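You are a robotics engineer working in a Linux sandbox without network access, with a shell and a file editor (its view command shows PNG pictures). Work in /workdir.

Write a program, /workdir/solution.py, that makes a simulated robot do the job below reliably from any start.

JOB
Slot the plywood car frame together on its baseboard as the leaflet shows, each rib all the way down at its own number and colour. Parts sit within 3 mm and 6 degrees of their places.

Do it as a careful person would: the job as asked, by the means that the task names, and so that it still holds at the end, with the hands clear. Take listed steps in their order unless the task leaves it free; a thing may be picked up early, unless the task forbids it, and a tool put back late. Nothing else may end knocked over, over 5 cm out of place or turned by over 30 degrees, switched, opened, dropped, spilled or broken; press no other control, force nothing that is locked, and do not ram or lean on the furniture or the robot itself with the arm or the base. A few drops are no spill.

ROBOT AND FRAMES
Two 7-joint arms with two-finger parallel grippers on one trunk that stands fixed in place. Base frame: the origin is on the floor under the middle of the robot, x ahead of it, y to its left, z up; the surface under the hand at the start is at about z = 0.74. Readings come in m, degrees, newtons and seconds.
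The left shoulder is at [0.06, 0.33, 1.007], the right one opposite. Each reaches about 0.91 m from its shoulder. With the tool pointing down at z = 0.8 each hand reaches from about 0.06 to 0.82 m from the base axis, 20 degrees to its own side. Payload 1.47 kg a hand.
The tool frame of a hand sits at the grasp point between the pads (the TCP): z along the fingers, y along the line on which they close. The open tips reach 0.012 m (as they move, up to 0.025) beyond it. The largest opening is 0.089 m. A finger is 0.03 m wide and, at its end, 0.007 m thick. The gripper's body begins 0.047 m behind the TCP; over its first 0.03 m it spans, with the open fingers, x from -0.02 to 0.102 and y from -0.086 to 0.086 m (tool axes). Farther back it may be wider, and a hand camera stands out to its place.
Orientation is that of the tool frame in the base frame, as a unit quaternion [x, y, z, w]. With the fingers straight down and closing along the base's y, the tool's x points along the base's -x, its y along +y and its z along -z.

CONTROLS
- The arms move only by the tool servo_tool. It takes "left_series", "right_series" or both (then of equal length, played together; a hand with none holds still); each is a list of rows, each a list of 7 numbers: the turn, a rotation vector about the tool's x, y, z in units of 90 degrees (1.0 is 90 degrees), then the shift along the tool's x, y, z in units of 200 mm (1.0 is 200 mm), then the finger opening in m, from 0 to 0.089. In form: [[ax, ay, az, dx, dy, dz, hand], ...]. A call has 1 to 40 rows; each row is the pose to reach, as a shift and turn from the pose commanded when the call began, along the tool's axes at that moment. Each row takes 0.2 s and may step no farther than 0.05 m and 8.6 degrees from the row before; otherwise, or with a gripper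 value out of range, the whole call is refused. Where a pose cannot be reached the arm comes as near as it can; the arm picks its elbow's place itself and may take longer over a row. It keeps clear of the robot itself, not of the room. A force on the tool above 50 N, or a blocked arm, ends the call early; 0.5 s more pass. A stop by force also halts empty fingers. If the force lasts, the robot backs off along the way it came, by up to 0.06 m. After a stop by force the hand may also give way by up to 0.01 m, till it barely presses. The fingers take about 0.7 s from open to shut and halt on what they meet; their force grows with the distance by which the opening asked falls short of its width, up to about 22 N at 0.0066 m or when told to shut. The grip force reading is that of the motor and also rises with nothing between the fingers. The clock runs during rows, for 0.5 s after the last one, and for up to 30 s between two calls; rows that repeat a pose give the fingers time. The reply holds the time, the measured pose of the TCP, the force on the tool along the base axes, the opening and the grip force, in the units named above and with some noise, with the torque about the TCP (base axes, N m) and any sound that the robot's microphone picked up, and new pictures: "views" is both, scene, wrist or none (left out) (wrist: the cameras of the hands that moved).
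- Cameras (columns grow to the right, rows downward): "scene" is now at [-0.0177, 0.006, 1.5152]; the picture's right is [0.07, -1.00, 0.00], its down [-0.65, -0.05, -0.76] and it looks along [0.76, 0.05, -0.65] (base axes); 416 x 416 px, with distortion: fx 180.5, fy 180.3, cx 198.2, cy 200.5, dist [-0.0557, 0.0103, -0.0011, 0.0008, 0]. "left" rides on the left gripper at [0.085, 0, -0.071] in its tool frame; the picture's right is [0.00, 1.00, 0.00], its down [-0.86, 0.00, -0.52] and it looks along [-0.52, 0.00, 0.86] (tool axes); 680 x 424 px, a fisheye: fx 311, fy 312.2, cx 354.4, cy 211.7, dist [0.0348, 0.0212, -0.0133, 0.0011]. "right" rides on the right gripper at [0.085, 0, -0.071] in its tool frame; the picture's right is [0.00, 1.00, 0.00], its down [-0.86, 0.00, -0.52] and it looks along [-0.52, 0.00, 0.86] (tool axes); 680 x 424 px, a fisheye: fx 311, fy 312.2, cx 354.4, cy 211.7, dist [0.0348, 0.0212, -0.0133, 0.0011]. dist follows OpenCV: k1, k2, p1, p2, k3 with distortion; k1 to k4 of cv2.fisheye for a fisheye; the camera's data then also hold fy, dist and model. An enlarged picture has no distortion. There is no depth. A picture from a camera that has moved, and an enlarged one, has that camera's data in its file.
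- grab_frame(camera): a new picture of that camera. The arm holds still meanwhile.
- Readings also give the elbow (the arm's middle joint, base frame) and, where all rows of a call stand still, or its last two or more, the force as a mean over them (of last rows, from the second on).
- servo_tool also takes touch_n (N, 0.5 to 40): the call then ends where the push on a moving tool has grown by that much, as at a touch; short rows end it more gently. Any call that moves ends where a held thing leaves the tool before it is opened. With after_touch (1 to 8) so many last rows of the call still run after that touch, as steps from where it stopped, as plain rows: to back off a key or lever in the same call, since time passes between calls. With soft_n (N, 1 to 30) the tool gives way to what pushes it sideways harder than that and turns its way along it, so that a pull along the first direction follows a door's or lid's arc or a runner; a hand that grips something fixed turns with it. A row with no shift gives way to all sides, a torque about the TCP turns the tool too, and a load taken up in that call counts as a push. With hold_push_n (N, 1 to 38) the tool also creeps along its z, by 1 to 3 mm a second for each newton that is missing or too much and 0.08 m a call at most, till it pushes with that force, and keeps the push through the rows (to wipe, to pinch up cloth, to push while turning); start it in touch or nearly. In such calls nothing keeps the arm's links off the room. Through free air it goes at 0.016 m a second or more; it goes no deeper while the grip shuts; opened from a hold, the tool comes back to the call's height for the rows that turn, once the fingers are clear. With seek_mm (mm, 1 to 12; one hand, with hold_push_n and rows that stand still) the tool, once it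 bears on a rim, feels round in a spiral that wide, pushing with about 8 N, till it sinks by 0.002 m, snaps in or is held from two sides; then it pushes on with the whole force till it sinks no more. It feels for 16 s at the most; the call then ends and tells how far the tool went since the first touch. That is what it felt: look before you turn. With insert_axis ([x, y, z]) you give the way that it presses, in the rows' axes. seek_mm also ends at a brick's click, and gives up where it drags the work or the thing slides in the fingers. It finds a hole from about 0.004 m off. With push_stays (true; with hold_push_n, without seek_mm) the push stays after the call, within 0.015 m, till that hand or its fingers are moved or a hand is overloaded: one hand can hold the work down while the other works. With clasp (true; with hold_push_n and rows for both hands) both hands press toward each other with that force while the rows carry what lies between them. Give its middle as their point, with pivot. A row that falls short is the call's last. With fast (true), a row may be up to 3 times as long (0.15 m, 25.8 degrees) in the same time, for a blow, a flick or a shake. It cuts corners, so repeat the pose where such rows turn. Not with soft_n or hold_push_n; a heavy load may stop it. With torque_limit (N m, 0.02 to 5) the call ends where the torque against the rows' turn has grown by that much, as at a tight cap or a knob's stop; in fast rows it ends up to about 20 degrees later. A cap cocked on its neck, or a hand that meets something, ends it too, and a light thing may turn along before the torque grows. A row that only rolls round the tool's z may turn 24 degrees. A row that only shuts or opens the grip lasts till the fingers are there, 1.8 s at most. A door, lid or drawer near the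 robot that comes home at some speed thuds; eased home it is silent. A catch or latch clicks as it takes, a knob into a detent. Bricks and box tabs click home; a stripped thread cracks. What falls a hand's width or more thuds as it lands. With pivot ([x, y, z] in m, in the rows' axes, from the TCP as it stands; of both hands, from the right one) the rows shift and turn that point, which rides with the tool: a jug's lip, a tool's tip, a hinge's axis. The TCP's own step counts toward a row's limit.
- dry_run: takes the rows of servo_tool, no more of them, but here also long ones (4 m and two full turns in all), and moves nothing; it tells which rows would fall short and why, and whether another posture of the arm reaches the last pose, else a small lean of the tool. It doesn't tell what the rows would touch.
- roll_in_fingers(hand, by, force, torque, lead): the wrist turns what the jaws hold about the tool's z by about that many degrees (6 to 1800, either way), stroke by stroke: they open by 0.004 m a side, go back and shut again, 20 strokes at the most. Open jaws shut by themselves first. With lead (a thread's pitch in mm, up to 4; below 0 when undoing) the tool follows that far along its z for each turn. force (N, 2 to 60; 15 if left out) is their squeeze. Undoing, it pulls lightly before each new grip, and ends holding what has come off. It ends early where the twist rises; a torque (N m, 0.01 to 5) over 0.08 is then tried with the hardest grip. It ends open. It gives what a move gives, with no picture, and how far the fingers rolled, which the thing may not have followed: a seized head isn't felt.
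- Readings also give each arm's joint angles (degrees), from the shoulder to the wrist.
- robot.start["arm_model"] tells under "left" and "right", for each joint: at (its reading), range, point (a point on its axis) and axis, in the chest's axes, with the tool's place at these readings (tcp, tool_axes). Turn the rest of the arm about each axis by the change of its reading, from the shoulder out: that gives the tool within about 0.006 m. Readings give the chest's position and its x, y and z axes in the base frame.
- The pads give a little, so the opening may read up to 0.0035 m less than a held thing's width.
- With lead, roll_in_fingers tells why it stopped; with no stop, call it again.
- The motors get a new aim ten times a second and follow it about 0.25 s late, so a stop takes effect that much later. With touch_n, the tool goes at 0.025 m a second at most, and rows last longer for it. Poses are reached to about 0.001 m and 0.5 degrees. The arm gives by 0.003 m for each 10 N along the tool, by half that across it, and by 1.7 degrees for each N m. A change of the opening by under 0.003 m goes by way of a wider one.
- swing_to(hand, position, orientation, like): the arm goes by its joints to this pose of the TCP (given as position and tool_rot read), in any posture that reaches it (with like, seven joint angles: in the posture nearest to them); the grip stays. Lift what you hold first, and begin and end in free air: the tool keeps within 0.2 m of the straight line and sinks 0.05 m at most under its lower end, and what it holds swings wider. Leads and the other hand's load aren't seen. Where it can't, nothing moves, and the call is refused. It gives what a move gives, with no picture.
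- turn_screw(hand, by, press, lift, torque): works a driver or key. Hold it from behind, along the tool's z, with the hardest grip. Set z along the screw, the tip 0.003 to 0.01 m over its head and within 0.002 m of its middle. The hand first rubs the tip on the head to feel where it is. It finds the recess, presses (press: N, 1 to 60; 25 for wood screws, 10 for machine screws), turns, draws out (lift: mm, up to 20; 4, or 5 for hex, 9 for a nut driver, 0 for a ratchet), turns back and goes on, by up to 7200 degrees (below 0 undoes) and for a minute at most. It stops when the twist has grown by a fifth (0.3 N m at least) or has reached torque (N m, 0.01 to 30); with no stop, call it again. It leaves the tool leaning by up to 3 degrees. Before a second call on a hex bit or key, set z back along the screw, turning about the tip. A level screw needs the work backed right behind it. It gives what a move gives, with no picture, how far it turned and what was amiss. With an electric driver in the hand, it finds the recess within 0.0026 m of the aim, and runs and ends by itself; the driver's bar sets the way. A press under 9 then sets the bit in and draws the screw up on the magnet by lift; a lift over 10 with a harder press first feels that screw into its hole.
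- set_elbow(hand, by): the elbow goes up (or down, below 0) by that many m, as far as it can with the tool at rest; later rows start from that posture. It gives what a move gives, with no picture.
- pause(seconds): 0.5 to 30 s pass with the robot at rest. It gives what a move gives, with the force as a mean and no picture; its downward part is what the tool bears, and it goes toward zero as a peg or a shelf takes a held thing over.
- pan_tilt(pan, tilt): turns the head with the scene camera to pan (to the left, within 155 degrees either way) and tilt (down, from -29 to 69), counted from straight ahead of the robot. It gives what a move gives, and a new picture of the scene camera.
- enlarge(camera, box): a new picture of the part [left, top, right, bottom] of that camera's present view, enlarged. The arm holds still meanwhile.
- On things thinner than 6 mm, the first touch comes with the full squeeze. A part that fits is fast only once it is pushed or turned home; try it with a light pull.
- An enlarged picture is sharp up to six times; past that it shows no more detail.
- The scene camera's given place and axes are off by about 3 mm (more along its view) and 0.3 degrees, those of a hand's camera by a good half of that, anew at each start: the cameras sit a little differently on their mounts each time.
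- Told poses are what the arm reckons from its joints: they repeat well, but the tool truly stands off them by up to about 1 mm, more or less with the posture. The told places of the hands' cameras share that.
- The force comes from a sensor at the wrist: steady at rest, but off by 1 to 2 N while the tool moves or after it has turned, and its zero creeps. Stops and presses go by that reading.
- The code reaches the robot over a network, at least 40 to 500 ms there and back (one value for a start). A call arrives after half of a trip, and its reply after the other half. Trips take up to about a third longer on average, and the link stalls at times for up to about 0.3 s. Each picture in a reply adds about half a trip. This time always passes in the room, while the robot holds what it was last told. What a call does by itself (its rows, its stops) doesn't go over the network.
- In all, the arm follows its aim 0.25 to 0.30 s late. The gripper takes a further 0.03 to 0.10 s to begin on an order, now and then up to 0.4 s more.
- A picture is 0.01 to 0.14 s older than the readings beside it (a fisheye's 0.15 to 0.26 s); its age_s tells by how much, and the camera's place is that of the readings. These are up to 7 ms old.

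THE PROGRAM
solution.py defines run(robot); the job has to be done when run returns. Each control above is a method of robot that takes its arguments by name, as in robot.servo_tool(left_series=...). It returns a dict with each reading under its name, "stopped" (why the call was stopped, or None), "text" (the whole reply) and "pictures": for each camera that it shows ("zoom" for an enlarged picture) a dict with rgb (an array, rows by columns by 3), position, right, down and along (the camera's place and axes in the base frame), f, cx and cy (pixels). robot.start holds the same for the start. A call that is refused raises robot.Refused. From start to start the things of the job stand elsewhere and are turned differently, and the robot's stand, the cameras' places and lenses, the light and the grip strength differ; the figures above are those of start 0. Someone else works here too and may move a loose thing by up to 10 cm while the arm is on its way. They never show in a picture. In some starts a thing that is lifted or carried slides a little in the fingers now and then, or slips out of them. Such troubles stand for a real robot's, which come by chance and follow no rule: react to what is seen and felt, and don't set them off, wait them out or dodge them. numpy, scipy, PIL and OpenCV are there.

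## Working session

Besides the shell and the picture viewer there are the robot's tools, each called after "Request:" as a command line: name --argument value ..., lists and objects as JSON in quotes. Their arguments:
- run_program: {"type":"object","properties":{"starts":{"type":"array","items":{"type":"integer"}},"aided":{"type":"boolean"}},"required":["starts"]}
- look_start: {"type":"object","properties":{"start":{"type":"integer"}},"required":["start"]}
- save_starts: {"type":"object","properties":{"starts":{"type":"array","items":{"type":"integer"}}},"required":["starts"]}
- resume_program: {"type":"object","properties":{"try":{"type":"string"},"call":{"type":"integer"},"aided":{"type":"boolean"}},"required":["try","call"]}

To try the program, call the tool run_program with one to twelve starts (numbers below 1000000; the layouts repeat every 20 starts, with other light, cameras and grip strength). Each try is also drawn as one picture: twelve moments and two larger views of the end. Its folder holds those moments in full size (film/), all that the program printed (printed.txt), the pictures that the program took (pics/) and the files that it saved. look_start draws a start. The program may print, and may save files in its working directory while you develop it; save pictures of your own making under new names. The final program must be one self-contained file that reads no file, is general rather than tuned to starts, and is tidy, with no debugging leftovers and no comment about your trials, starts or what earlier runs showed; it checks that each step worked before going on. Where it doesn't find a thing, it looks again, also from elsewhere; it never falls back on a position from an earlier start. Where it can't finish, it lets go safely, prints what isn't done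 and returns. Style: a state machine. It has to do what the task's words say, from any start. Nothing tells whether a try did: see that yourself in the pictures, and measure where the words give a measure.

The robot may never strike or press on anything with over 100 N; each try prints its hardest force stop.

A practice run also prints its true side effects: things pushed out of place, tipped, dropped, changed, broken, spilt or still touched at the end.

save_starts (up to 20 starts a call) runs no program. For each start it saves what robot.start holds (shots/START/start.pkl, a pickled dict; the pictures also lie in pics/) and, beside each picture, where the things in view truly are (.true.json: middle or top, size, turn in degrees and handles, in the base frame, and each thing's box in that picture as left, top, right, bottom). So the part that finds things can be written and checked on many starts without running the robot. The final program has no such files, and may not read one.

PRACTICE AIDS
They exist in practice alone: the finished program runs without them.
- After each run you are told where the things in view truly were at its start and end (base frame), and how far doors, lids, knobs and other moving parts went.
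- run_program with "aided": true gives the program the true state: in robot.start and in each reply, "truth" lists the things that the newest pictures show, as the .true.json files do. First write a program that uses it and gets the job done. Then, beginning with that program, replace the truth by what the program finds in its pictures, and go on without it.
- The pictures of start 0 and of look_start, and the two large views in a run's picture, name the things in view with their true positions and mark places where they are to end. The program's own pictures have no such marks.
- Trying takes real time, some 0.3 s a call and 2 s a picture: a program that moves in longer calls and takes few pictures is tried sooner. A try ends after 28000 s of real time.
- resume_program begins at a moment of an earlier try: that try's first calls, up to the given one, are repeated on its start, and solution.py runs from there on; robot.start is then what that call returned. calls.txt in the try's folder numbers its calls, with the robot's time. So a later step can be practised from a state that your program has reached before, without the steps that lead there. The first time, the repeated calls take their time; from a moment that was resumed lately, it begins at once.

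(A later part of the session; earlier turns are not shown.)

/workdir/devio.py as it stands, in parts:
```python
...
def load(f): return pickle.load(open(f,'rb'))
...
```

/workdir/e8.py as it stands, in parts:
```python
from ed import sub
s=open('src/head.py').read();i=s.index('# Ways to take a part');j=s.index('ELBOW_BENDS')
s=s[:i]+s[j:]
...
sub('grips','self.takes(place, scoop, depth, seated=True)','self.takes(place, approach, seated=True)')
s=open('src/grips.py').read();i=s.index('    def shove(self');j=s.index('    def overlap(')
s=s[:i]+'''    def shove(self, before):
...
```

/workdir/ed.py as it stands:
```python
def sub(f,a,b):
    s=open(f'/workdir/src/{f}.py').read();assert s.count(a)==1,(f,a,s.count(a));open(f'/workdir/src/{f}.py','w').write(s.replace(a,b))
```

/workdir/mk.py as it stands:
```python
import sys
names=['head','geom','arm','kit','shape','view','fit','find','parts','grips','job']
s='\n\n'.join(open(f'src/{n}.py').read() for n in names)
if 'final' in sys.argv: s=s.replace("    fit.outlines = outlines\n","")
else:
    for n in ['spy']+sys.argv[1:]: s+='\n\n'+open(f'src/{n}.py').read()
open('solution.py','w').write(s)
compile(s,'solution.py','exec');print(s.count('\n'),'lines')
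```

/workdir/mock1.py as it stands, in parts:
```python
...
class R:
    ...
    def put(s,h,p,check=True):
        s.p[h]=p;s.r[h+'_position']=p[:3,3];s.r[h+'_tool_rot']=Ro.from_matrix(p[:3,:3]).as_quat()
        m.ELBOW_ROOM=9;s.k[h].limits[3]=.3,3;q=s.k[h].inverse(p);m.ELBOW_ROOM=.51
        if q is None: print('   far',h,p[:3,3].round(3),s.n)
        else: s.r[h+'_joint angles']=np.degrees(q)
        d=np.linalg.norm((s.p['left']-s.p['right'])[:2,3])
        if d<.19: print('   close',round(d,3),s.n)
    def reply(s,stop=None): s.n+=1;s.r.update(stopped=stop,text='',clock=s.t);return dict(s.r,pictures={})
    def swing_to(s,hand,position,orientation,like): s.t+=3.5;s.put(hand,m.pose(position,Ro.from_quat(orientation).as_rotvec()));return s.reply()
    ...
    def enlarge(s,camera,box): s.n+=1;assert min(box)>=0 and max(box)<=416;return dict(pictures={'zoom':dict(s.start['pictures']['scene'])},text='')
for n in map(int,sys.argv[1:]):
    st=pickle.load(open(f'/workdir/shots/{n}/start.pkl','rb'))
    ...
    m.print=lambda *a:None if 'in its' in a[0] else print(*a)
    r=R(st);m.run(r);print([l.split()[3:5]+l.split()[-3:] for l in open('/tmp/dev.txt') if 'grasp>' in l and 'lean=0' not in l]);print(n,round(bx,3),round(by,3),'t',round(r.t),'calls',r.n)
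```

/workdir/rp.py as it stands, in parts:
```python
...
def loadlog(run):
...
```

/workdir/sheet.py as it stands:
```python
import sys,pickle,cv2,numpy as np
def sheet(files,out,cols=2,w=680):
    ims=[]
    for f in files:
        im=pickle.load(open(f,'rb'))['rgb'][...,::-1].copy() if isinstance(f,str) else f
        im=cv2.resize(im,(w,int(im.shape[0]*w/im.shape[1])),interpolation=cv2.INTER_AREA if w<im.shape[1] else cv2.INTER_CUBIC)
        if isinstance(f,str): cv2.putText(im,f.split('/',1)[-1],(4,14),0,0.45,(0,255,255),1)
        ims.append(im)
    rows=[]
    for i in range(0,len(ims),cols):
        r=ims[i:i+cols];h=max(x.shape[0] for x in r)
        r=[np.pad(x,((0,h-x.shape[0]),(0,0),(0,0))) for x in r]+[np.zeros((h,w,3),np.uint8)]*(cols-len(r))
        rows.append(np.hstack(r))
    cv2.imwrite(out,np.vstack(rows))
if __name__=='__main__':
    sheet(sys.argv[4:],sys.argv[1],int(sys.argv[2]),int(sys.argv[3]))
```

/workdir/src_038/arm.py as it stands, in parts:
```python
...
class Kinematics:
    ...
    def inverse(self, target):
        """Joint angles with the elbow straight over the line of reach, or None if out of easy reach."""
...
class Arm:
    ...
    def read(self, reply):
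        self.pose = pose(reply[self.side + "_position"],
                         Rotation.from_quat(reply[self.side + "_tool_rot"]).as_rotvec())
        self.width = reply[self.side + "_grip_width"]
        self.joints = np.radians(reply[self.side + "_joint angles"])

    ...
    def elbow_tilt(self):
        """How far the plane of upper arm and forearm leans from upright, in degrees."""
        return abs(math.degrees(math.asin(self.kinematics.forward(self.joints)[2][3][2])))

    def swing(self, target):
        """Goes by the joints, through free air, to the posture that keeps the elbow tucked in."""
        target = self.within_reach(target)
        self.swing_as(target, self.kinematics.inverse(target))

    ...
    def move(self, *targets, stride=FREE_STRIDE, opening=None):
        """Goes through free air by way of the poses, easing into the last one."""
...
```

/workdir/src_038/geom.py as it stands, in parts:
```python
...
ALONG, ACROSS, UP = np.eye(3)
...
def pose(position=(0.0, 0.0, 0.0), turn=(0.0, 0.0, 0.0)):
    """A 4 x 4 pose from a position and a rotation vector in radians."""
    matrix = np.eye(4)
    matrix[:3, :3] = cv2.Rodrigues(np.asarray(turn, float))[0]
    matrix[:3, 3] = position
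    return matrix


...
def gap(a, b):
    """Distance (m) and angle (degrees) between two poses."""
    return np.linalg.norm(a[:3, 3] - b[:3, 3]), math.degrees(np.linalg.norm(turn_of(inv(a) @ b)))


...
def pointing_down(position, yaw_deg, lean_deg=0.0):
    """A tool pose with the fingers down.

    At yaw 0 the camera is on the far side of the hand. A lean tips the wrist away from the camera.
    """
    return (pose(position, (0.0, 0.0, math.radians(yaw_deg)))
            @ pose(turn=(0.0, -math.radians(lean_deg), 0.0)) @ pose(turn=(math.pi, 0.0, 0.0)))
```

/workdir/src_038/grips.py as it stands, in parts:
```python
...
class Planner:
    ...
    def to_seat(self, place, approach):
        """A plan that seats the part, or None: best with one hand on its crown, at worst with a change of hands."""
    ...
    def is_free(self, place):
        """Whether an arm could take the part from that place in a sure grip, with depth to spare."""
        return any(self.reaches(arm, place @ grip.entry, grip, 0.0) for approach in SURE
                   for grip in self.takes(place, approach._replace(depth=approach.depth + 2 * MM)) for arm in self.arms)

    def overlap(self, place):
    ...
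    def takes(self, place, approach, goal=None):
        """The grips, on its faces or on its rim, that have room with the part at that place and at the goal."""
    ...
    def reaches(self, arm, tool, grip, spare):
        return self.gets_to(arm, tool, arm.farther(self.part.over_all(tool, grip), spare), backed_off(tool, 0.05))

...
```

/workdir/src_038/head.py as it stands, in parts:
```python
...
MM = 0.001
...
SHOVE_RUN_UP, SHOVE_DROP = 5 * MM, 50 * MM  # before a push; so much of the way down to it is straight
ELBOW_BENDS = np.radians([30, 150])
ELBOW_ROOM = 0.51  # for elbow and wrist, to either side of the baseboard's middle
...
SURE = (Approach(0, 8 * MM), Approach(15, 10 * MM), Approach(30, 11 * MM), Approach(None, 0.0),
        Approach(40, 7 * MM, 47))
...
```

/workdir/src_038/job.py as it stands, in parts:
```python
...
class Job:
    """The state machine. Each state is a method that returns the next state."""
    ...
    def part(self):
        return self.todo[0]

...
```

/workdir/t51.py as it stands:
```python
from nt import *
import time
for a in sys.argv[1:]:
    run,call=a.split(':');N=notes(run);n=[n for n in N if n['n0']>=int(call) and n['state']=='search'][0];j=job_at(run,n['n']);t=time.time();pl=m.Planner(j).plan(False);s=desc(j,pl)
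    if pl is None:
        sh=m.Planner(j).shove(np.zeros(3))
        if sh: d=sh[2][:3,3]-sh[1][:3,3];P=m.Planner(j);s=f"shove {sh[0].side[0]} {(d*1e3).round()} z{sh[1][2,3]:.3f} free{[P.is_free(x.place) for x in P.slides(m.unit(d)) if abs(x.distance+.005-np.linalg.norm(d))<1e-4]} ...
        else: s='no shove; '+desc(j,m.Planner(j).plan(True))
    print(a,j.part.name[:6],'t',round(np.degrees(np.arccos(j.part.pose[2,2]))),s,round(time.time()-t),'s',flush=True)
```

```bash
cd /workdir && cat > src/bend.py <<'EOF'
def run(robot):
    job=Job(robot);arm=job.arms[0];arm.kinematics.middle=.155;arm.kinematics.limits[3]=.3,3.1
    def at(x,z): return pose((x,.47,z),-math.radians(30)*ACROSS)@pointing_down((0,0,0),90)
    arm.swing(at(.54,.97))
    for z in (.93,.97):
      for x in (.54,.48,.46,.44,.42,.40,.38,.36):
        t=at(x,z);q=arm.kinematics.inverse(t)
        try: arm.move(t)
        except Trouble as e: print(e)
        print(x,z,None if q is None else round(math.degrees(q[3])),np.degrees(arm.joints).round().astype(int).tolist(),np.round(gap(t,arm.pose),4),round(arm.elbow_tilt()))
    arm.move(at(.54,.97))
EOF
python mk.py bend
```

```text
2053 lines
```

Request:
run_program --starts '[141]'

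```text
start 141: the program ran to its end; ended at 24 s after 18 calls; force stops 0; side effects: none; picture: runs/039_start141/film.png
truly, at the start (base frame, m): side profile middle [0.603, 0.345, 0.803], turned -90.0 degrees; side profile middle [0.603, -0.035, 0.803], turned -90.0 degrees; red taped rib middle [0.485, 0.445, 0.775], turned 0.0 degrees; orange taped rib middle [0.485, -0.18, 0.78], turned 0.0 degrees; yellow taped rib middle [0.485, -0.09, 0.784], turned 0.0 degrees; green taped rib middle [0.485, 0.535, 0.796], turned 0.0 degrees; teal taped rib middle [0.485, -0.135, 0.8], turned 0.0 degrees; blue taped rib middle [0.485, 0.4, 0.797], turned 0.0 degrees; purple taped rib middle [0.485, -0.225, 0.789], turned 0.0 degrees; black taped rib middle [0.485, 0.49, 0.784], turned 0.0 degrees; grooved baseboard middle [0.45, 0.155, 0.762], turned -90.0 degrees; frame board middle [0.485, 0.155, 0.752], turned -90.0 degrees; frame leaflet middle [0.774, 0.248, 0.873], turned -91.0 degrees
truly, at the end (base frame, m): side profile middle [0.603, 0.345, 0.803], turned -90.0 degrees; side profile middle [0.603, -0.035, 0.803], turned -90.0 degrees; red taped rib middle [0.485, 0.445, 0.775], turned 0.0 degrees; orange taped rib middle [0.485, -0.18, 0.78], turned 0.0 degrees; yellow taped rib middle [0.485, -0.09, 0.784], turned 0.0 degrees; green taped rib middle [0.485, 0.535, 0.796], turned 0.0 degrees; teal taped rib middle [0.485, -0.135, 0.8], turned 0.0 degrees; blue taped rib middle [0.485, 0.4, 0.797], turned 0.0 degrees; purple taped rib middle [0.485, -0.225, 0.789], turned 0.0 degrees; black taped rib middle [0.485, 0.49, 0.784], turned 0.0 degrees; frame leaflet middle [0.774, 0.248, 0.873], turned -91.0 degrees; grooved baseboard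 middle [0.45, 0.155, 0.762], turned -90.0 degrees; frame board middle [0.485, 0.155, 0.752], turned -90.0 degrees
0.54 0.93 141 [-13, -6, -3, 141, 27, 18, 50] [0.0007 0.198 ] 0
0.48 0.93 151 [-15, -17, -5, 152, 27, 18, 47] [0.0006 0.1621] 1
0.46 0.93 155 [-16, -21, -5, 155, 26, 19, 46] [0.0004 0.1621] 2
0.44 0.93 158 [-17, -25, -5, 158, 25, 21, 46] [0.0006 0.198 ] 2
0.42 0.93 161 [-20, -30, -4, 161, 26, 23, 44] [0.0005 0.1621] 2
0.4 0.93 164 [-22, -34, -4, 164, 25, 25, 44] [0.0004 0.1621] 2
0.38 0.93 167 [-24, -39, -5, 167, 24, 27, 43] [0.0002 0.1621] 3
0.36 0.93 169 [-26, -45, -5, 170, 22, 30, 42] [0.0003 0.1621] 4
0.54 0.97 138 [-20, -10, 2, 138, 22, 25, 54] [0.0008 0.198 ] 0
0.48 0.97 148 [-21, -21, 0, 148, 24, 26, 51] [0.0006 0.1621] 0
0.46 0.97 152 [-21, -25, -1, 152, 23, 28, 50] [0.0005 0.1621] 0
0.44 0.97 155 [-22, -30, -1, 155, 23, 29, 49] [0.0003 0.1621] 1
0.42 0.97 157 [-23, -34, -2, 158, 22, 31, 48] [0.0005 0.198 ] 1
0.4 0.97 160 [-24, -39, -3, 160, 21, 33, 48] [0.0005 0.1621] 2
0.38 0.97 163 [-26, -44, -4, 163, 20, 36, 47] [0.0005 0.1621] 3
0.36 0.97 165 [-28, -49, -5, 165, 19, 39, 46] [0.0005 0.1621] 4
```

```bash
cd /workdir && python - <<'EOF'
from ed import sub
sub('src/head.py','ELBOW_BENDS = np.radians([30, 150])','ELBOW_BENDS = np.radians([30, 162])')
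sub('src/grips.py','''        """Whether an arm could take the part from that place in a sure grip, with depth to spare."""
        return any(self.reaches(arm, place @ grip.entry, grip, 0.0) for approach in SURE
                   for grip in self.takes(place, approach._replace(depth=approach.depth + 2 * MM)) for arm in self.arms)
''','''        """Whether the part could be seated from that place in a sure grip, with depth to spare."""
        return any(self.to_seat(place @ turn, approach._replace(depth=approach.depth + 2 * MM))
                   for approach, turn in product(SURE, self.part.turns))
''')
EOF
python mk.py; (time python t51.py 038_start141:205 038_start141:615 038_start141:635 038_start141:178) 2>&1 | tail -8
cat > mock2.py <<'EOF'
"""nominal poses for two elbow limits"""
import sys
src=open('/workdir/mock1.py').read().replace("for n in map(int,sys.argv[1:]):","def go(n):").replace("m.ELBOW_ROOM=9;s.k[h].limits[3]=.3,3;","m.ELBOW_ROOM=9;s.k[h].limits[3]=.3,3;").split("    r=R(st);")[0]+"    r=R(st);m.run(r);return r\n"
src=src.replace("def reply(s,stop=None): ","def reply(s,stop=None): s.L=getattr(s,'L',[])+[(s.p['left'].copy(),s.p['right'].copy(),max(s.r['left_joint angles'][3],s.r['right_joint angles'][3]))];")
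exec(src)
for n in map(int,sys.argv[1:]):
    out=[]
    for lim in (150,162):
        m.ELBOW_BENDS=np.radians([30,lim]);out.append(go(n).L)
    a,b=out;d=[(k,round(max(m.gap(x[0],y[0])[0],m.gap(x[1],y[1])[0])*1e3),round(max(m.gap(x[0],y[0])[1],m.gap(x[1],y[1])[1]))) for k,(x,y) in enumerate(zip(a,b))]
    print(n,len(a),len(b),round(max(x[2] for x in a)),round(max(x[2] for x in b)),[x for x in d if x[1] or x[2]][:14],flush=True)
EOF
timeout 500 python mock2.py 1 8 0 2>&1 | grep -v complete
```

```text
2040 lines
038_start141:205 red ri t 89 no shove; NONE 58 s
038_start141:615 black  t 65 shove l [-55.   0.   0.] z0.777 free[True] 13 s
038_start141:635 black  t 66 no shove; NONE 39 s
038_start141:178 red ri t 89 l w6 d10 sc40 at[-73, 33] z[0.5, -0.5, -0.7] 7 s

real	1m57.083s
user	1m57.164s
sys	0m0.084s
1 212 212 148 151 [(176, 0, 10), (177, 0, 10), (178, 0, 10), (179, 0, 10), (180, 0, 10), (181, 0, 10), (182, 0, 10), (183, 0, 10), (184, 0, 10), (185, 0, 10), (186, 0, 10), (187, 0, 10), (188, 0, 10), (189, 0, 10)]
8 212 212 140 140 []
0 212 212 129 129 []Traceback (most recent call last):
  File "<stdin>", line 2, in <module>
  File "/workdir/ed.py", line 2, in sub
    s=open(f'/workdir/src/{f}.py').read();assert s.count(a)==1,(f,a,s.count(a));open(f'/workdir/src/{f}.py','w').write(s.replace(a,b))
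      ~~~~^^^^^^^^^^^^^^^^^^^^^^^^
FileNotFoundError: [Errno 2] No such file or directory: '/workdir/src/src/head.py.py'
```

```bash
cd /workdir && python - <<'EOF'
from ed import sub
sub('head','ELBOW_BENDS = np.radians([30, 150])','ELBOW_BENDS = np.radians([30, 162])')
sub('grips','''        """Whether an arm could take the part from that place in a sure grip, with depth to spare."""
        return any(self.reaches(arm, place @ grip.entry, grip, 0.0) for approach in SURE
                   for grip in self.takes(place, approach._replace(depth=approach.depth + 2 * MM)) for arm in self.arms)
''','''        """Whether the part could be seated from that place in a sure grip, with depth to spare."""
        return any(self.to_seat(place @ turn, approach._replace(depth=approach.depth + 2 * MM))
                   for approach, turn in product(SURE, self.part.turns))
''')
EOF
python mk.py; (time python t51.py 038_start141:205 038_start141:615 038_start141:635 038_start141:178) 2>&1 | tail -8
```

```text
2040 lines
038_start141:205 red ri t 89 l w6 d10 sc40 at[-71, 11] z[0.7, -0.3, -0.7] RELAY 75 8 s
038_start141:615 black  t 65 shove l [-55.   0.   0.] z0.777 free[True] 26 s
038_start141:635 black  t 66 l w64 d4 sc0 at[32, 32] z[-0.0, -0.4, -0.9] RELAY 90 FLIP 9 s
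038_start141:178 red ri t 89 l w6 d10 sc40 at[-71, 30] z[0.7, -0.4, -0.7] 7 s

real	0m52.007s
user	0m52.128s
sys	0m0.076s
```

```bash
cd /workdir && python - <<'EOF'
import json,glob
for n in range(20):
    c=[e for f in glob.glob(f'/workdir/shots/{n}/pics/*true.json') for e in json.load(open(f))['things'] if e['name']=='blue taped rib'][0]['centre'];print(n,round(c[0]-.035,3),round(c[1]-.245,3),end=' | ')
EOF
python mk.py drop
```

```text
0 0.6 0.105 | 1 0.45 0.155 | 2 0.55 0.155 | 3 0.55 0.005 | 4 0.6 0.155 | 5 0.6 0.055 | 6 0.55 0.005 | 7 0.6 0.105 | 8 0.45 0.055 | 9 0.5 0.055 | 10 0.55 -0.045 | 11 0.55 0.005 | 12 0.6 0.005 | 13 0.55 0.155 | 14 0.55 0.055 | 15 0.5 0.055 | 16 0.55 0.005 | 17 0.5 0.155 | 18 0.5 0.105 | 19 0.55 0.055 | 2077 lines
```

Request:
run_program --starts '[141,161,148,157]'

```text
start 141: the program ran to its end; ended at 1165 s after 638 calls; force stops 0; side effects: none; picture: runs/040_start141/film.png
truly, at the start (base frame, m): side profile middle [0.603, 0.345, 0.803], turned -90.0 degrees; side profile middle [0.603, -0.035, 0.803], turned -90.0 degrees; red taped rib middle [0.485, 0.445, 0.775], turned 0.0 degrees; orange taped rib middle [0.485, -0.18, 0.78], turned 0.0 degrees; yellow taped rib middle [0.485, -0.09, 0.784], turned 0.0 degrees; green taped rib middle [0.485, 0.535, 0.796], turned 0.0 degrees; teal taped rib middle [0.485, -0.135, 0.8], turned 0.0 degrees; blue taped rib middle [0.485, 0.4, 0.797], turned 0.0 degrees; purple taped rib middle [0.485, -0.225, 0.789], turned 0.0 degrees; black taped rib middle [0.485, 0.49, 0.784], turned 0.0 degrees; grooved baseboard middle [0.45, 0.155, 0.762], turned -90.0 degrees; frame board middle [0.485, 0.155, 0.752], turned -90.0 degrees; frame leaflet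 middle [0.774, 0.248, 0.873], turned -91.0 degrees
truly, at the end (base frame, m): side profile middle [0.484, 0.156, 0.815], turned -90.0 degrees; red taped rib middle [0.45, 0.015, 0.795], turned 1.0 degrees; orange taped rib middle [0.45, 0.056, 0.8], turned 0.0 degrees; yellow taped rib middle [0.45, 0.096, 0.804], turned 0.0 degrees; green taped rib middle [0.45, 0.136, 0.816], turned 0.0 degrees; teal taped rib middle [0.45, 0.176, 0.82], turned 0.0 degrees; blue taped rib middle [0.45, 0.215, 0.817], turned 0.0 degrees; purple taped rib middle [0.45, 0.256, 0.809], turned 0.0 degrees; black taped rib middle [0.449, 0.295, 0.804], turned 0.0 degrees; frame leaflet middle [0.774, 0.248, 0.873], turned -91.0 degrees; grooved baseboard middle [0.45, 0.155, 0.762], turned -90.0 degrees; frame board middle [0.485, 0.155, 0.752], turned -90.0 degrees
The frame is complete.
RESULT fir Xfir:profile red ora yel gre tea blu pur bla

start 161: the program ran to its end; ended at 1526 s after 775 calls; force stops 0; side effects: pressed on wallx- with the arm or base; picture: runs/040_start161/film.png
truly, at the start (base frame, m): side profile middle [0.603, 0.345, 0.803], turned -90.0 degrees; side profile middle [0.603, -0.035, 0.803], turned -90.0 degrees; red taped rib middle [0.485, 0.445, 0.775], turned 0.0 degrees; orange taped rib middle [0.485, -0.18, 0.78], turned 0.0 degrees; yellow taped rib middle [0.485, -0.09, 0.784], turned 0.0 degrees; green taped rib middle [0.485, 0.535, 0.796], turned 0.0 degrees; teal taped rib middle [0.485, -0.135, 0.8], turned 0.0 degrees; blue taped rib middle [0.485, 0.4, 0.797], turned 0.0 degrees; purple taped rib middle [0.485, -0.225, 0.789], turned 0.0 degrees; black taped rib middle [0.485, 0.49, 0.784], turned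 0.0 degrees; grooved baseboard middle [0.45, 0.155, 0.762], turned -90.0 degrees; frame board middle [0.485, 0.155, 0.752], turned -90.0 degrees; frame leaflet middle [0.774, 0.248, 0.873], turned -91.0 degrees
truly, at the end (base frame, m): side profile middle [0.416, 0.155, 0.815], turned -90.0 degrees; side profile middle [0.484, 0.155, 0.815], turned -90.0 degrees; red taped rib middle [0.449, 0.015, 0.795], turned 0.0 degrees; orange taped rib middle [0.449, 0.055, 0.8], turned 0.0 degrees; yellow taped rib middle [0.449, 0.095, 0.804], turned 0.0 degrees; green taped rib middle [0.45, 0.135, 0.816], turned 0.0 degrees; teal taped rib middle [0.45, 0.175, 0.82], turned 0.0 degrees; blue taped rib middle [0.45, 0.215, 0.817], turned 0.0 degrees; purple taped rib middle [0.45, 0.256, 0.809], turned 0.0 degrees; black taped rib middle [0.45, 0.295, 0.804], turned 0.0 degrees; frame leaflet middle [0.774, 0.248, 0.873], turned -91.0 degrees; grooved baseboard middle [0.45, 0.155, 0.762], turned -90.0 degrees; frame board middle [0.485, 0.155, 0.752], turned -90.0 degrees
The frame is complete.
RESULT fir red ora yel gre tea blu bla

start 148: the program ran to its end; ended at 1421 s after 680 calls; force stops 0; side effects: none; picture: runs/040_start148/film.png
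truly, at the start (base frame, m): side profile middle [0.603, 0.245, 0.803], turned -90.0 degrees; side profile middle [0.603, -0.135, 0.803], turned -90.0 degrees; red taped rib middle [0.485, 0.345, 0.775], turned 0.0 degrees; orange taped rib middle [0.485, -0.28, 0.78], turned 0.0 degrees; yellow taped rib middle [0.485, -0.19, 0.784], turned 0.0 degrees; green taped rib middle [0.485, 0.435, 0.796], turned 0.0 degrees; teal taped rib middle [0.485, -0.235, 0.8], turned 0.0 degrees; blue taped rib middle [0.485, 0.3, 0.797], turned 0.0 degrees; purple taped rib middle [0.485, -0.325, 0.789], turned 0.0 degrees; black taped rib middle [0.485, 0.39, 0.784], turned 0.0 degrees; grooved baseboard middle [0.45, 0.055, 0.762], turned -90.0 degrees; frame board middle [0.485, 0.055, 0.752], turned -90.0 degrees; frame leaflet middle [0.834, 0.09, 0.873], turned -94.0 degrees
truly, at the end (base frame, m): side profile middle [0.416, 0.056, 0.815], turned -90.0 degrees; side profile middle [0.484, 0.056, 0.815], turned -90.0 degrees; red taped rib middle [0.451, -0.084, 0.795], turned 0.0 degrees; orange taped rib middle [0.451, -0.044, 0.8], turned 0.0 degrees; yellow taped rib middle [0.451, -0.004, 0.804], turned 0.0 degrees; green taped rib middle [0.451, 0.036, 0.816], turned 0.0 degrees; teal taped rib middle [0.45, 0.076, 0.82], turned 0.0 degrees; blue taped rib middle [0.45, 0.116, 0.817], turned 0.0 degrees; purple taped rib middle [0.45, 0.156, 0.809], turned 0.0 degrees; black taped rib middle [0.45, 0.196, 0.804], turned 0.0 degrees; grooved baseboard middle [0.45, 0.055, 0.762], turned -90.0 degrees; frame board middle [0.485, 0.055, 0.752], turned -90.0 degrees
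The frame is complete.
RESULT fir red ora yel gre tea blu pur bla

start 157: the program ran to its end; ended at 1296 s after 660 calls; force stops 0; side effects: none; picture: runs/040_start157/film.png
truly, at the start (base frame, m): side profile middle [0.653, 0.345, 0.803], turned -90.0 degrees; side profile middle [0.653, -0.035, 0.803], turned -90.0 degrees; red taped rib middle [0.535, 0.445, 0.775], turned 0.0 degrees; orange taped rib middle [0.535, -0.18, 0.78], turned 0.0 degrees; yellow taped rib middle [0.535, -0.09, 0.784], turned 0.0 degrees; green taped rib middle [0.535, 0.535, 0.796], turned 0.0 degrees; teal taped rib middle [0.535, -0.135, 0.8], turned 0.0 degrees; blue taped rib middle [0.535, 0.4, 0.797], turned 0.0 degrees; purple taped rib middle [0.535, -0.225, 0.789], turned 0.0 degrees; black taped rib middle [0.535, 0.49, 0.784], turned 0.0 degrees; grooved baseboard middle [0.5, 0.155, 0.762], turned -90.0 degrees; frame board middle [0.535, 0.155, 0.752], turned -90.0 degrees
truly, at the end (base frame, m): side profile middle [0.466, 0.155, 0.815], turned -90.0 degrees; side profile middle [0.534, 0.155, 0.815], turned -90.0 degrees; red taped rib middle [0.501, 0.015, 0.795], turned 0.0 degrees; orange taped rib middle [0.5, 0.054, 0.8], turned 0.0 degrees; yellow taped rib middle [0.501, 0.095, 0.804], turned 0.0 degrees; green taped rib middle [0.5, 0.135, 0.816], turned 0.0 degrees; teal taped rib middle [0.501, 0.174, 0.82], turned 0.0 degrees; blue taped rib middle [0.5, 0.214, 0.817], turned 0.0 degrees; purple taped rib middle [0.501, 0.255, 0.809], turned 0.0 degrees; black taped rib middle [0.501, 0.295, 0.804], turned 0.0 degrees; grooved baseboard middle [0.5, 0.155, 0.762], turned -90.0 degrees; frame board middle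 [0.535, 0.155, 0.752], turned -90.0 degrees
The frame is complete.
RESULT fir sec red ora yel gre tea blu pur bla
```

```bash
cd /workdir && cat rp.py | head -30; cat > t62.py <<'EOF'
from rp import *
for run in sys.argv[1:]:
    st,log=loadlog(run);rows=[]
    for k,e in enumerate(log):
        r=e[2]
        for h in('left','right'):
            if h+'_elbow' in r: rows.append((round(r[h+'_elbow'][0],3),k+1,h[0],e[0],round(r[h+'_joint angles'][3]),np.round(r[h+'_elbow'],2).tolist(),r.get('stopped')))
    print(run,*sorted(rows,key=lambda r:r[0])[:3],sep='\n   ')
EOF
python t62.py 040_start161 040_start141 040_start148 040_start157 038_start141 039_start141; N=14 python sm.py 040 141 | head -30; grep -n "STOP\|REFUSED\|stopped" runs/040_start161/dev.txt | cut -c1-220
```

```text
import pickle,numpy as np,importlib.util,os,sys,cv2,copy
from sheet import sheet
sp=importlib.util.spec_from_file_location('s','/workdir/solution.py');m=importlib.util.module_from_spec(sp);sp.loader.exec_module(m)
np.set_printoptions(precision=2,suppress=True,linewidth=200)
class End(BaseException):pass
def loadlog(run):
    import gzip,glob
    st,log=pickle.load(gzip.open(f'/workdir/runs/{run}/log.pkl.gz','rb'))
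    fs=sorted((f for f in glob.glob(f'/workdir/runs/{run}/pics/*.png')),key=lambda f:int(os.path.basename(f).split('_')[0]))
    for n,p in st['pictures'].items(): f0=f'/workdir/runs/{run}/pics/000_{n}.png';im=cv2.imread(f0) if os.path.exists(f0) else None;p['rgb']=np.full((416,416,3),128,np.uint8) if im is None else im[...,::-1].copy()
    fs=[f for f in fs if '/000_' not in f]
    for _,_,r in log:
        for n,p in r.get('pictures',{}).items():
            f=fs.pop(0);assert f.endswith(n+'.png'),(f,n);p['rgb']=cv2.imread(f)[...,::-1].copy()
    return st,log
class R:
    replay=1
    class Refused(Exception):pass
    def __init__(s,run,upto): s.start,s.log=loadlog(run);s.k=0;s.upto=upto
    def __getattr__(s,n):
        def call(**kw):
            if s.k>=min(s.upto,len(s.log)): raise End
            if s.log[s.k][0]!=n: print('DIVERGED',s.k+1,n,s.log[s.k][0]);raise End
            s.k+=1;r=dict(s.log[s.k-1][2]);r['pictures']={k:dict(v) for k,v in r.get('pictures',{}).items()};return r
        return call
def replay(run,upto=10**6,show=True):
    J=[];H=m.__dict__.get("HOOK");m.HOOK=lambda j,s:(J.append(j),H and H(j,s));os.chdir('/tmp');m.__dict__.pop('print',None)
    try: m.run(R(run,upto))
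    except End: pass
    os.chdir('/workdir')
040_start161
   (-0.104, 262, 'l', 'servo_tool', 141, [-0.1, 0.19, 1.21], None)
   (-0.095, 259, 'l', 'servo_tool', 143, [-0.1, 0.16, 1.2], None)
   (-0.094, 260, 'l', 'pause', 143, [-0.09, 0.16, 1.2], None)
040_start141
   (-0.187, 108, 'l', 'swing_to', 162, [-0.19, 0.32, 1.17], None)
   (-0.187, 109, 'l', 'servo_tool', 162, [-0.19, 0.32, 1.17], None)
   (-0.187, 110, 'l', 'pause', 162, [-0.19, 0.32, 1.17], None)
040_start148
   (-0.026, 596, 'r', 'servo_tool', 148, [-0.03, -0.43, 1.28], None)
   (-0.008, 585, 'r', 'swing_to', 157, [-0.01, -0.42, 1.28], None)
   (-0.007, 399, 'l', 'servo_tool', 146, [-0.01, 0.23, 1.28], None)
040_start157
   (-0.038, 513, 'l', 'servo_tool', 150, [-0.04, 0.27, 1.28], None)
   (-0.035, 502, 'l', 'swing_to', 159, [-0.04, 0.26, 1.28], None)
   (-0.012, 512, 'l', 'servo_tool', 154, [-0.01, 0.29, 1.29], None)
038_start141
   (-0.035, 89, 'l', 'servo_tool', 142, [-0.03, 0.33, 1.29], None)
   (-0.028, 146, 'l', 'servo_tool', 124, [-0.03, 0.33, 1.29], None)
   (-0.019, 144, 'l', 'servo_tool', 135, [-0.02, 0.32, 1.29], None)
===== 141
49 search>locate first l part[538.1 276.2 774.4]
69 grasp>lift first l w=68.8/70 at=83,33 d=4 sc=0 lean=90 z=[-0.1 -0.0 -1.0] RELAY
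72 carry>hand_over first l w=68.8
   STOP 83 172.6 row 14 (right hand): the arm was blocked; the commanded pos
   STOP 85 175.3 row 3 (right hand): the arm was blocked (forearm on somethi
Trouble: a move was stopped in row 3 (right hand): the arm was blocked (forearm on something outside).
85 recover>carry first l
86 carry>hand_over first l w=68.8
   STOP 90 181.9 row 2 (right hand): the arm was blocked (forearm on somethi
   STOP 92 185.0 row 4 (right hand): the arm was blocked (forearm on somethi
Trouble: a move was stopped in row 4 (right hand): the arm was blocked (forearm on something outside).
92 recover>carry first l
93 carry>hand_over first l w=68.8
   STOP 95 187.4 row 2 (right hand): the arm was blocked (forearm on somethi
  ...12: SKIP first side profile: the first side profile was not found
-
636 finish>None  l
RESULT fir Xfir:profile red ora yel gre tea blu pur bla
-
plain 8
159:   STOP 657 1327.0 row 10 (right hand): the arm was blocked (forearm on someth
161:Trouble: a move was stopped in row 10 (right hand): the arm was blocked (forearm on something outside).
162:   STOP 660 1331.3 row 3 (right hand): the arm was blocked (forearm on somethi
164:Trouble: a move was stopped in row 3 (right hand): the arm was blocked (forearm on something outside).
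166:   STOP 663 1335.1 row 3 (right hand): the arm was blocked (forearm on somethi
168:Trouble: a move was stopped in row 3 (right hand): the arm was blocked (forearm on something outside).
170:   STOP 666 1339.0 row 3 (right hand): the arm was blocked (forearm on somethi
172:Trouble: a move was stopped in row 3 (right hand): the arm was blocked (forearm on something outside).
174:   STOP 669 1341.7 row 2 (right hand): the arm was blocked (forearm on somethi
176:Trouble: a move was stopped in row 2 (right hand): the arm was blocked (forearm on something outside).
178:   STOP 672 1345.8 row 2 (right hand): the arm was blocked (forearm on somethi
180:Trouble: a move was stopped in row 2 (right hand): the arm was blocked (forearm on something outside).
182:   STOP 675 1349.4 row 3 (right hand): the arm was blocked (forearm on somethi
184:Trouble: a move was stopped in row 3 (right hand): the arm was blocked (forearm on something outside).Traceback (most recent call last):
  File "/workdir/t62.py", line 3, in <module>
    st,log=loadlog(run);rows=[]
           ~~~~~~~^^^^^
  File "/workdir/rp.py", line 8, in loadlog
    st,log=pickle.load(gzip.open(f'/workdir/runs/{run}/log.pkl.gz','rb'))
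                       ~~~~~~~~~^^^^^^^^^^^^^^^^^^^^^^^^^^^^^^^^^^^^^^^^
    binary_file = GzipFile(filename, gz_mode, compresslevel)
    fileobj = self.myfileobj = builtins.open(filename, mode or 'rb')
                               ~~~~~~~~~~~~~^^^^^^^^^^^^^^^^^^^^^^^^
FileNotFoundError: [Errno 2] No such file or directory: '/workdir/runs/039_start141/log.pkl.gz'
```

View /workdir/runs/040_start161/film.png

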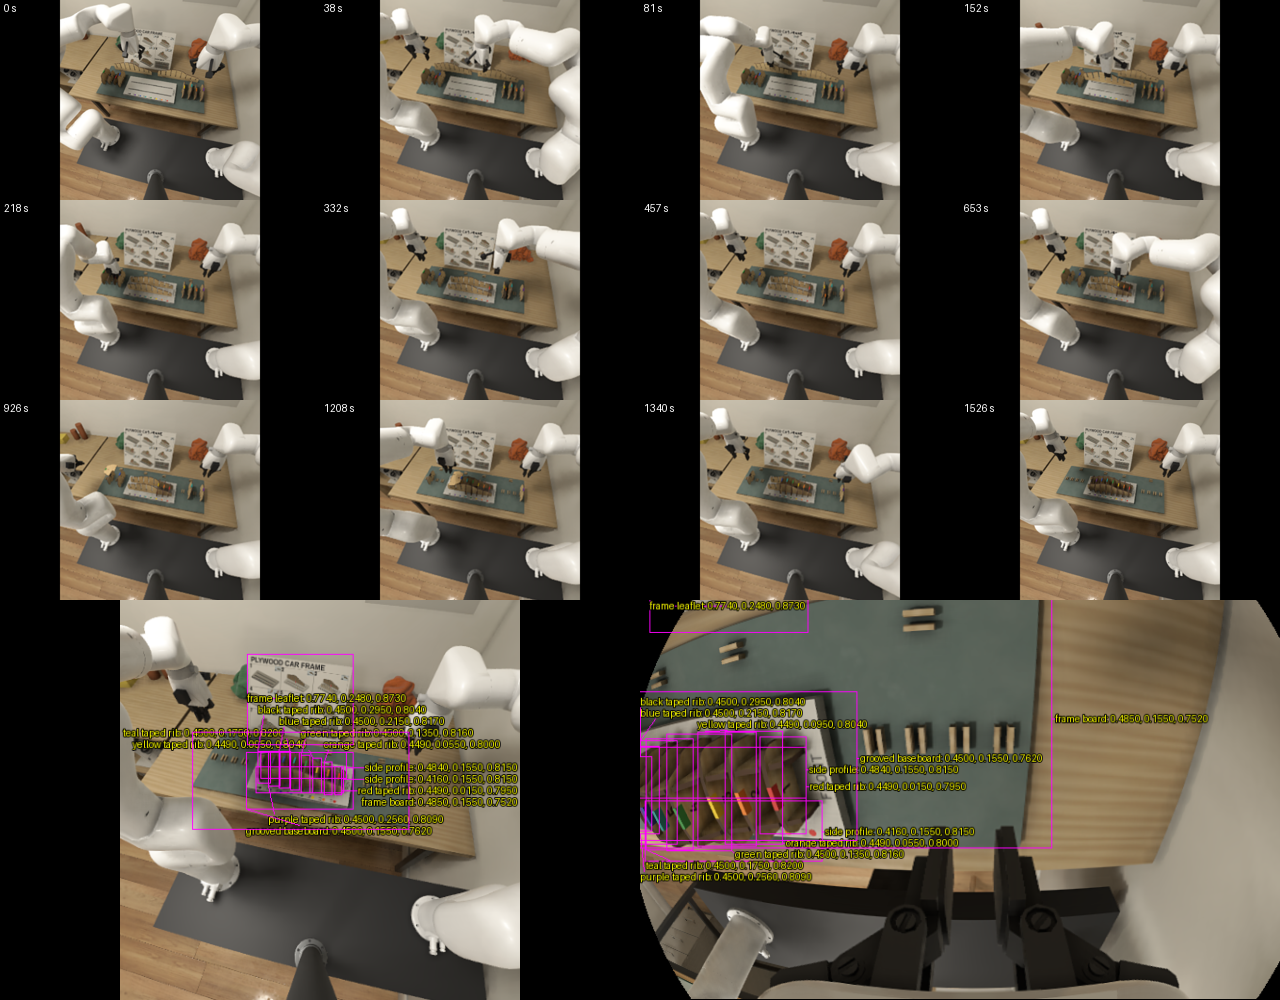

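```bash
cd /workdir && cat > t63.py <<'EOF'
from rp import *
from scipy.spatial.transform import Rotation as Ro
run,a,b=sys.argv[1],int(sys.argv[2]),int(sys.argv[3])
st,log=loadlog(run)
for k in range(a-1,b):
    n,kw,r=log[k]
    if 'right_elbow' not in r: continue
    T=Ro.from_quat(r['right_tool_rot']).as_matrix()
    what=kw.get('hand') or [s[0]+str(len(kw[s])) for s in kw if s.endswith('series')]
    print(k+1,n[:5],what,'p',np.round(r['right_position'],2),'z',T[:,2].round(1),'el',np.round(r['right_elbow'],2),np.round(r['right_joint angles']).astype(int),(r.get('stopped') or '')[:50])
EOF
python t63.py 040_start161 645 660; sed -n 150,200p runs/040_start161/dev.txt | cut -c1-130 | grep -v "STOP\|Trouble"; python t63.py 040_start141 70 87; sed -n 1,200p runs/040_start141/dev.txt | cut -c1-150 | sed -n 14,45p | grep -v "STOP"
```

```text
645 pause [] p [0.44 0.21 0.97] z [ 0.5  0.  -0.9] el [ 0.14 -0.17  1.24] [ 65  28  -2  86 -31  56  78] 
648 servo ['r1'] p [0.44 0.22 0.97] z [ 0.5  0.  -0.9] el [ 0.14 -0.17  1.24] [ 65  28  -2  86 -31  56  78] 
649 servo ['r40'] p [0.44 0.22 0.87] z [ 0.5  0.  -0.9] el [ 0.15 -0.14  1.22] [ 65  34  -4  92 -36  45  85] 
650 servo ['r5'] p [0.44 0.22 0.87] z [ 0.5  0.  -0.9] el [ 0.15 -0.14  1.22] [ 65  35  -4  92 -36  44  86] stopped in row 5 (right hand): the force on the to
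651 servo ['r1'] p [0.44 0.22 0.87] z [ 0.5  0.  -0.9] el [ 0.15 -0.14  1.22] [ 65  35  -4  92 -36  44  86] 
652 servo ['r3'] p [0.44 0.21 0.92] z [ 0.5  0.  -0.9] el [ 0.15 -0.16  1.23] [ 65  31  -3  90 -34  50  82] 
653 servo ['r3'] p [0.44 0.14 0.92] z [ 0.5  0.  -0.9] el [ 0.13 -0.2   1.27] [ 62  20  -5 107 -36  43  83] 
654 pause [] p [0.44 0.14 0.92] z [ 0.5  0.  -0.9] el [ 0.13 -0.2   1.27] [ 62  20  -5 107 -36  43  83] 
657 servo ['r11'] p [ 0.47 -0.2   0.91] z [ 0.4  0.  -0.9] el [ 0.05 -0.37  1.3 ] [ 45 -16 -26 148 -30  28  42] stopped in row 10 (right hand): the arm was blocke
658 servo ['r1'] p [ 0.47 -0.2   0.91] z [ 0.4  0.  -0.9] el [ 0.05 -0.37  1.3 ] [ 45 -16 -26 148 -30  28  42] 
659 servo ['r1'] p [ 0.47 -0.2   0.91] z [ 0.4 -0.  -0.9] el [ 0.05 -0.37  1.3 ] [ 44 -16 -26 148 -30  28  42] 
660 servo ['r3'] p [ 0.47 -0.18  0.92] z [ 0.4 -0.  -0.9] el [ 0.05 -0.37  1.3 ] [ 45 -15 -23 146 -30  30  44] stopped in row 3 (right hand): the arm was blocked
620-621 1273s lift>carry blue l sh[] w=6.1
621-624 1277s carry>hand_over blue l sh[] w=6.1
624-637 1298s hand_over>carry blue r sh[0.41, 0.31, 0.29, 0.2, 0.2, 0.21] part[482.6 128.4 995.6] w=6.1
637-640 1304s carry>align blue r sh[] w=6.1
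640-648 1309s align>insert blue r sh[0.59, 0.87, 0.93, 0.76, 0.57, 0.83] part[450.9 214.0 920.2] board[450.9 154.9 762.3] prof[-0.
648-650 1319s insert>release blue r sh[] short=0.2 F=[0.1, -0.1, 0.1]
650-652 1322s release>verify blue r sh[]
The blue rib is in its place.
652-656 1324s verify>locate blue r sh[0.93, 0.79, 0.59, 0.76] part[450.8 214.9 817.3] board[450.7 154.9 762.2] prof[-0.1 0.2 0.2] 
656-657 1327s locate>EXC purple r sh[] part[485.3 -225.1 789.3]
657-660 1331s recover>EXC purple r sh[]
660-662 1333s recover>search purple r sh[]
662-663 1335s search>EXC purple r sh[] part[485.3 -225.1 789.3]
663-665 1337s recover>search purple r sh[]
665-666 1339s search>EXC purple r sh[] part[485.3 -225.1 789.3]
666-668 1341s recover>search purple r sh[]
668-669 1342s search>EXC purple r sh[] part[485.3 -225.1 789.3]
669-671 1343s recover>search purple r sh[]
671-672 1346s search>EXC purple r sh[] part[485.3 -225.1 789.3]
672-674 1348s recover>search purple r sh[]
674-675 1349s search>EXC purple r sh[] part[485.3 -225.1 789.3]
675-677 1351s recover>search purple r sh[]
677-692 1366s search>locate purple r sh[0.09, 0.16, 0.12, 0.08, 0.1, 0.3] part[485.4 -225.2 789.5]
692-699 1395s locate>grasp purple r sh[0.92, 0.91] part[485.2 -225.2 789.5]
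699-701 1401s grasp>lift purple r sh[] w=6.1/6 at=-0,70 d=30 sc=0 lean=20 z=[0.3 0.0 -0.9]
701-702 1405s lift>carry purple r sh[] w=6.1
702-703 1408s carry>align purple r sh[] w=6.1
703-711 1414s align>insert purple r sh[0.61, 0.82, 0.97, 0.77, 0.66, 0.83] part[450.9 255.3 898.2] board[450.7 155.0 762.3] prof[-
711-712 1422s insert>release purple r sh[] short=-0.5 F=[-0.2, 0.3, 0.3]
712-714 1425s release>verify purple r sh[]
The purple rib is in its place.
714-720 1430s verify>locate purple r sh[0.96, 0.78, 0.69, 0.64] part[450.7 255.7 809.0] board[450.8 155.0 762.1] prof[-0.3 0.2 0.1
720-727 1438s locate>grasp black l sh[0.79, 0.79] part[485.6 489.9 784.0]
727-730 1445s grasp>lift black l sh[] w=6.1/6 at=-0,60 d=30 sc=0 lean=0 z=[-0.0 -0.0 -1.0]
732-734 1452s recover>search black l sh[]
734-747 1465s search>locate black l sh[0.22, 0.19, 0.12, 0.1, 0.15, 0.16] part[486.5 489.9 783.4]
70 servo ['l25'] p [ 0.5  -0.19  0.97] z [-0.  0. -1.] el [ 0.1  -0.32  1.3 ] [ 27  -2 -10 118   0  64  17] 
71 servo ['l1'] p [ 0.5  -0.19  0.97] z [-0.  0. -1.] el [ 0.1  -0.32  1.3 ] [ 27  -2 -10 118   0  64  17] 
72 servo ['l12'] p [ 0.5  -0.19  0.97] z [-0.  0. -1.] el [ 0.1  -0.32  1.3 ] [ 27  -2 -10 118   0  64  17] 
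73 servo ['l6'] p [ 0.5  -0.19  0.97] z [-0.  0. -1.] el [ 0.1  -0.32  1.3 ] [ 27  -2 -10 118   0  64  17] 
74 swing left p [ 0.5  -0.19  0.97] z [-0.  0. -1.] el [ 0.1  -0.32  1.3 ] [ 27  -2 -10 118   0  64  17] 
75 servo ['l3'] p [ 0.5  -0.19  0.97] z [-0.  0. -1.] el [ 0.1  -0.32  1.3 ] [ 27  -2 -10 118   0  64  17] 
76 servo ['r3'] p [ 0.5  -0.19  1.05] z [ 0.  0. -1.] el [ 0.09 -0.32  1.3 ] [ 27  -4 -10 107   0  76  18] 
77 swing right p [0.33 0.07 1.16] z [-0.3  0.7 -0.6] el [ 0.05 -0.34  1.3 ] [  36  -13   -1  114   51   73 -147] 
78 pause [] p [0.33 0.07 1.16] z [-0.3  0.7 -0.6] el [ 0.05 -0.34  1.3 ] [  36  -13   -1  114   51   73 -147] 
80 pause [] p [0.33 0.07 1.16] z [-0.3  0.7 -0.6] el [ 0.05 -0.34  1.3 ] [  36  -13   -1  114   51   73 -147] 
83 servo ['r32'] p [0.36 0.07 1.11] z [-0.3  0.7 -0.6] el [ 0.11 -0.39  1.29] [  99  -18  -58  119   40   58 -175] stopped in row 14 (right hand): the arm was blocke
84 servo ['r1'] p [0.36 0.07 1.11] z [-0.3  0.7 -0.6] el [ 0.11 -0.39  1.29] [  99  -18  -57  119   40   58 -175] 
85 servo ['r9'] p [0.35 0.08 1.11] z [-0.3  0.7 -0.6] el [ 0.11 -0.38  1.3 ] [  99  -16  -56  118   40   59 -174] stopped in row 3 (right hand): the arm was blocked
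86 servo ['l1'] p [0.35 0.08 1.11] z [-0.3  0.7 -0.6] el [ 0.11 -0.38  1.3 ] [  99  -16  -57  118   40   59 -175] 
87 servo ['l3'] p [0.35 0.08 1.11] z [-0.3  0.7 -0.6] el [ 0.11 -0.38  1.3 ] [  99  -16  -56  118   40   59 -175] 
   cam [1.7 -5.3 -1.5] [-0.3 -0.1 -0.0] [231. 239. 239.]
35-42 75s locate>grasp first l sh[0.85, 0.84] part[601.7 345.7 802.4]
42-44 80s grasp>lift first l sh[] w=5.9/6 at=0,94 d=30 sc=0 lean=0 z=[-0.0 0.0 -1.0]
Trouble: DROPPED.
47-49 89s recover>search first l sh[]
49-63 104s search>locate first l sh[0.45, 0.76, 0.73, 0.74, 0.36, 0.37] part[538.1 276.2 774.4]
63-69 138s locate>grasp first l sh[] part[538.2 276.2 774.4]
69-71 152s grasp>lift first l sh[] w=68.8/70 at=83,33 d=4 sc=0 lean=90 z=[-0.1 -0.0 -1.0] RELAY
71-72 155s lift>carry first l sh[] w=68.8
72-75 161s carry>hand_over first l sh[] w=68.8
75-85 175s hand_over>EXC first l sh[0.11, 0.14, 0.11, 0.12, 0.78, 0.13] part[348.8 119.7 1005.0] w=68.8
Trouble: a move was stopped in row 3 (right hand): the arm was blocked (forearm on something outside).
85-86 176s recover>carry first l sh[]
86-89 180s carry>hand_over first l sh[] w=68.8
89-92 185s hand_over>EXC first l sh[] part[348.8 119.7 1005.0] w=68.8
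Trouble: a move was stopped in row 4 (right hand): the arm was blocked (forearm on something outside).
92-93 186s recover>carry first l sh[]
93-94 187s carry>hand_over first l sh[] w=68.8
94-97 190s hand_over>EXC first l sh[] part[348.8 119.7 1005.0] w=68.8
Trouble: a move was stopped in row 3 (right hand): the arm was blocked (forearm on something outside).
97-98 191s recover>carry first l sh[]
98-99 192s carry>hand_over first l sh[] w=68.8
99-102 197s hand_over>EXC first l sh[] part[348.8 119.7 1005.0] w=68.8
Trouble: a move was stopped in row 6 (right hand): the arm was blocked (forearm on something outside).
```

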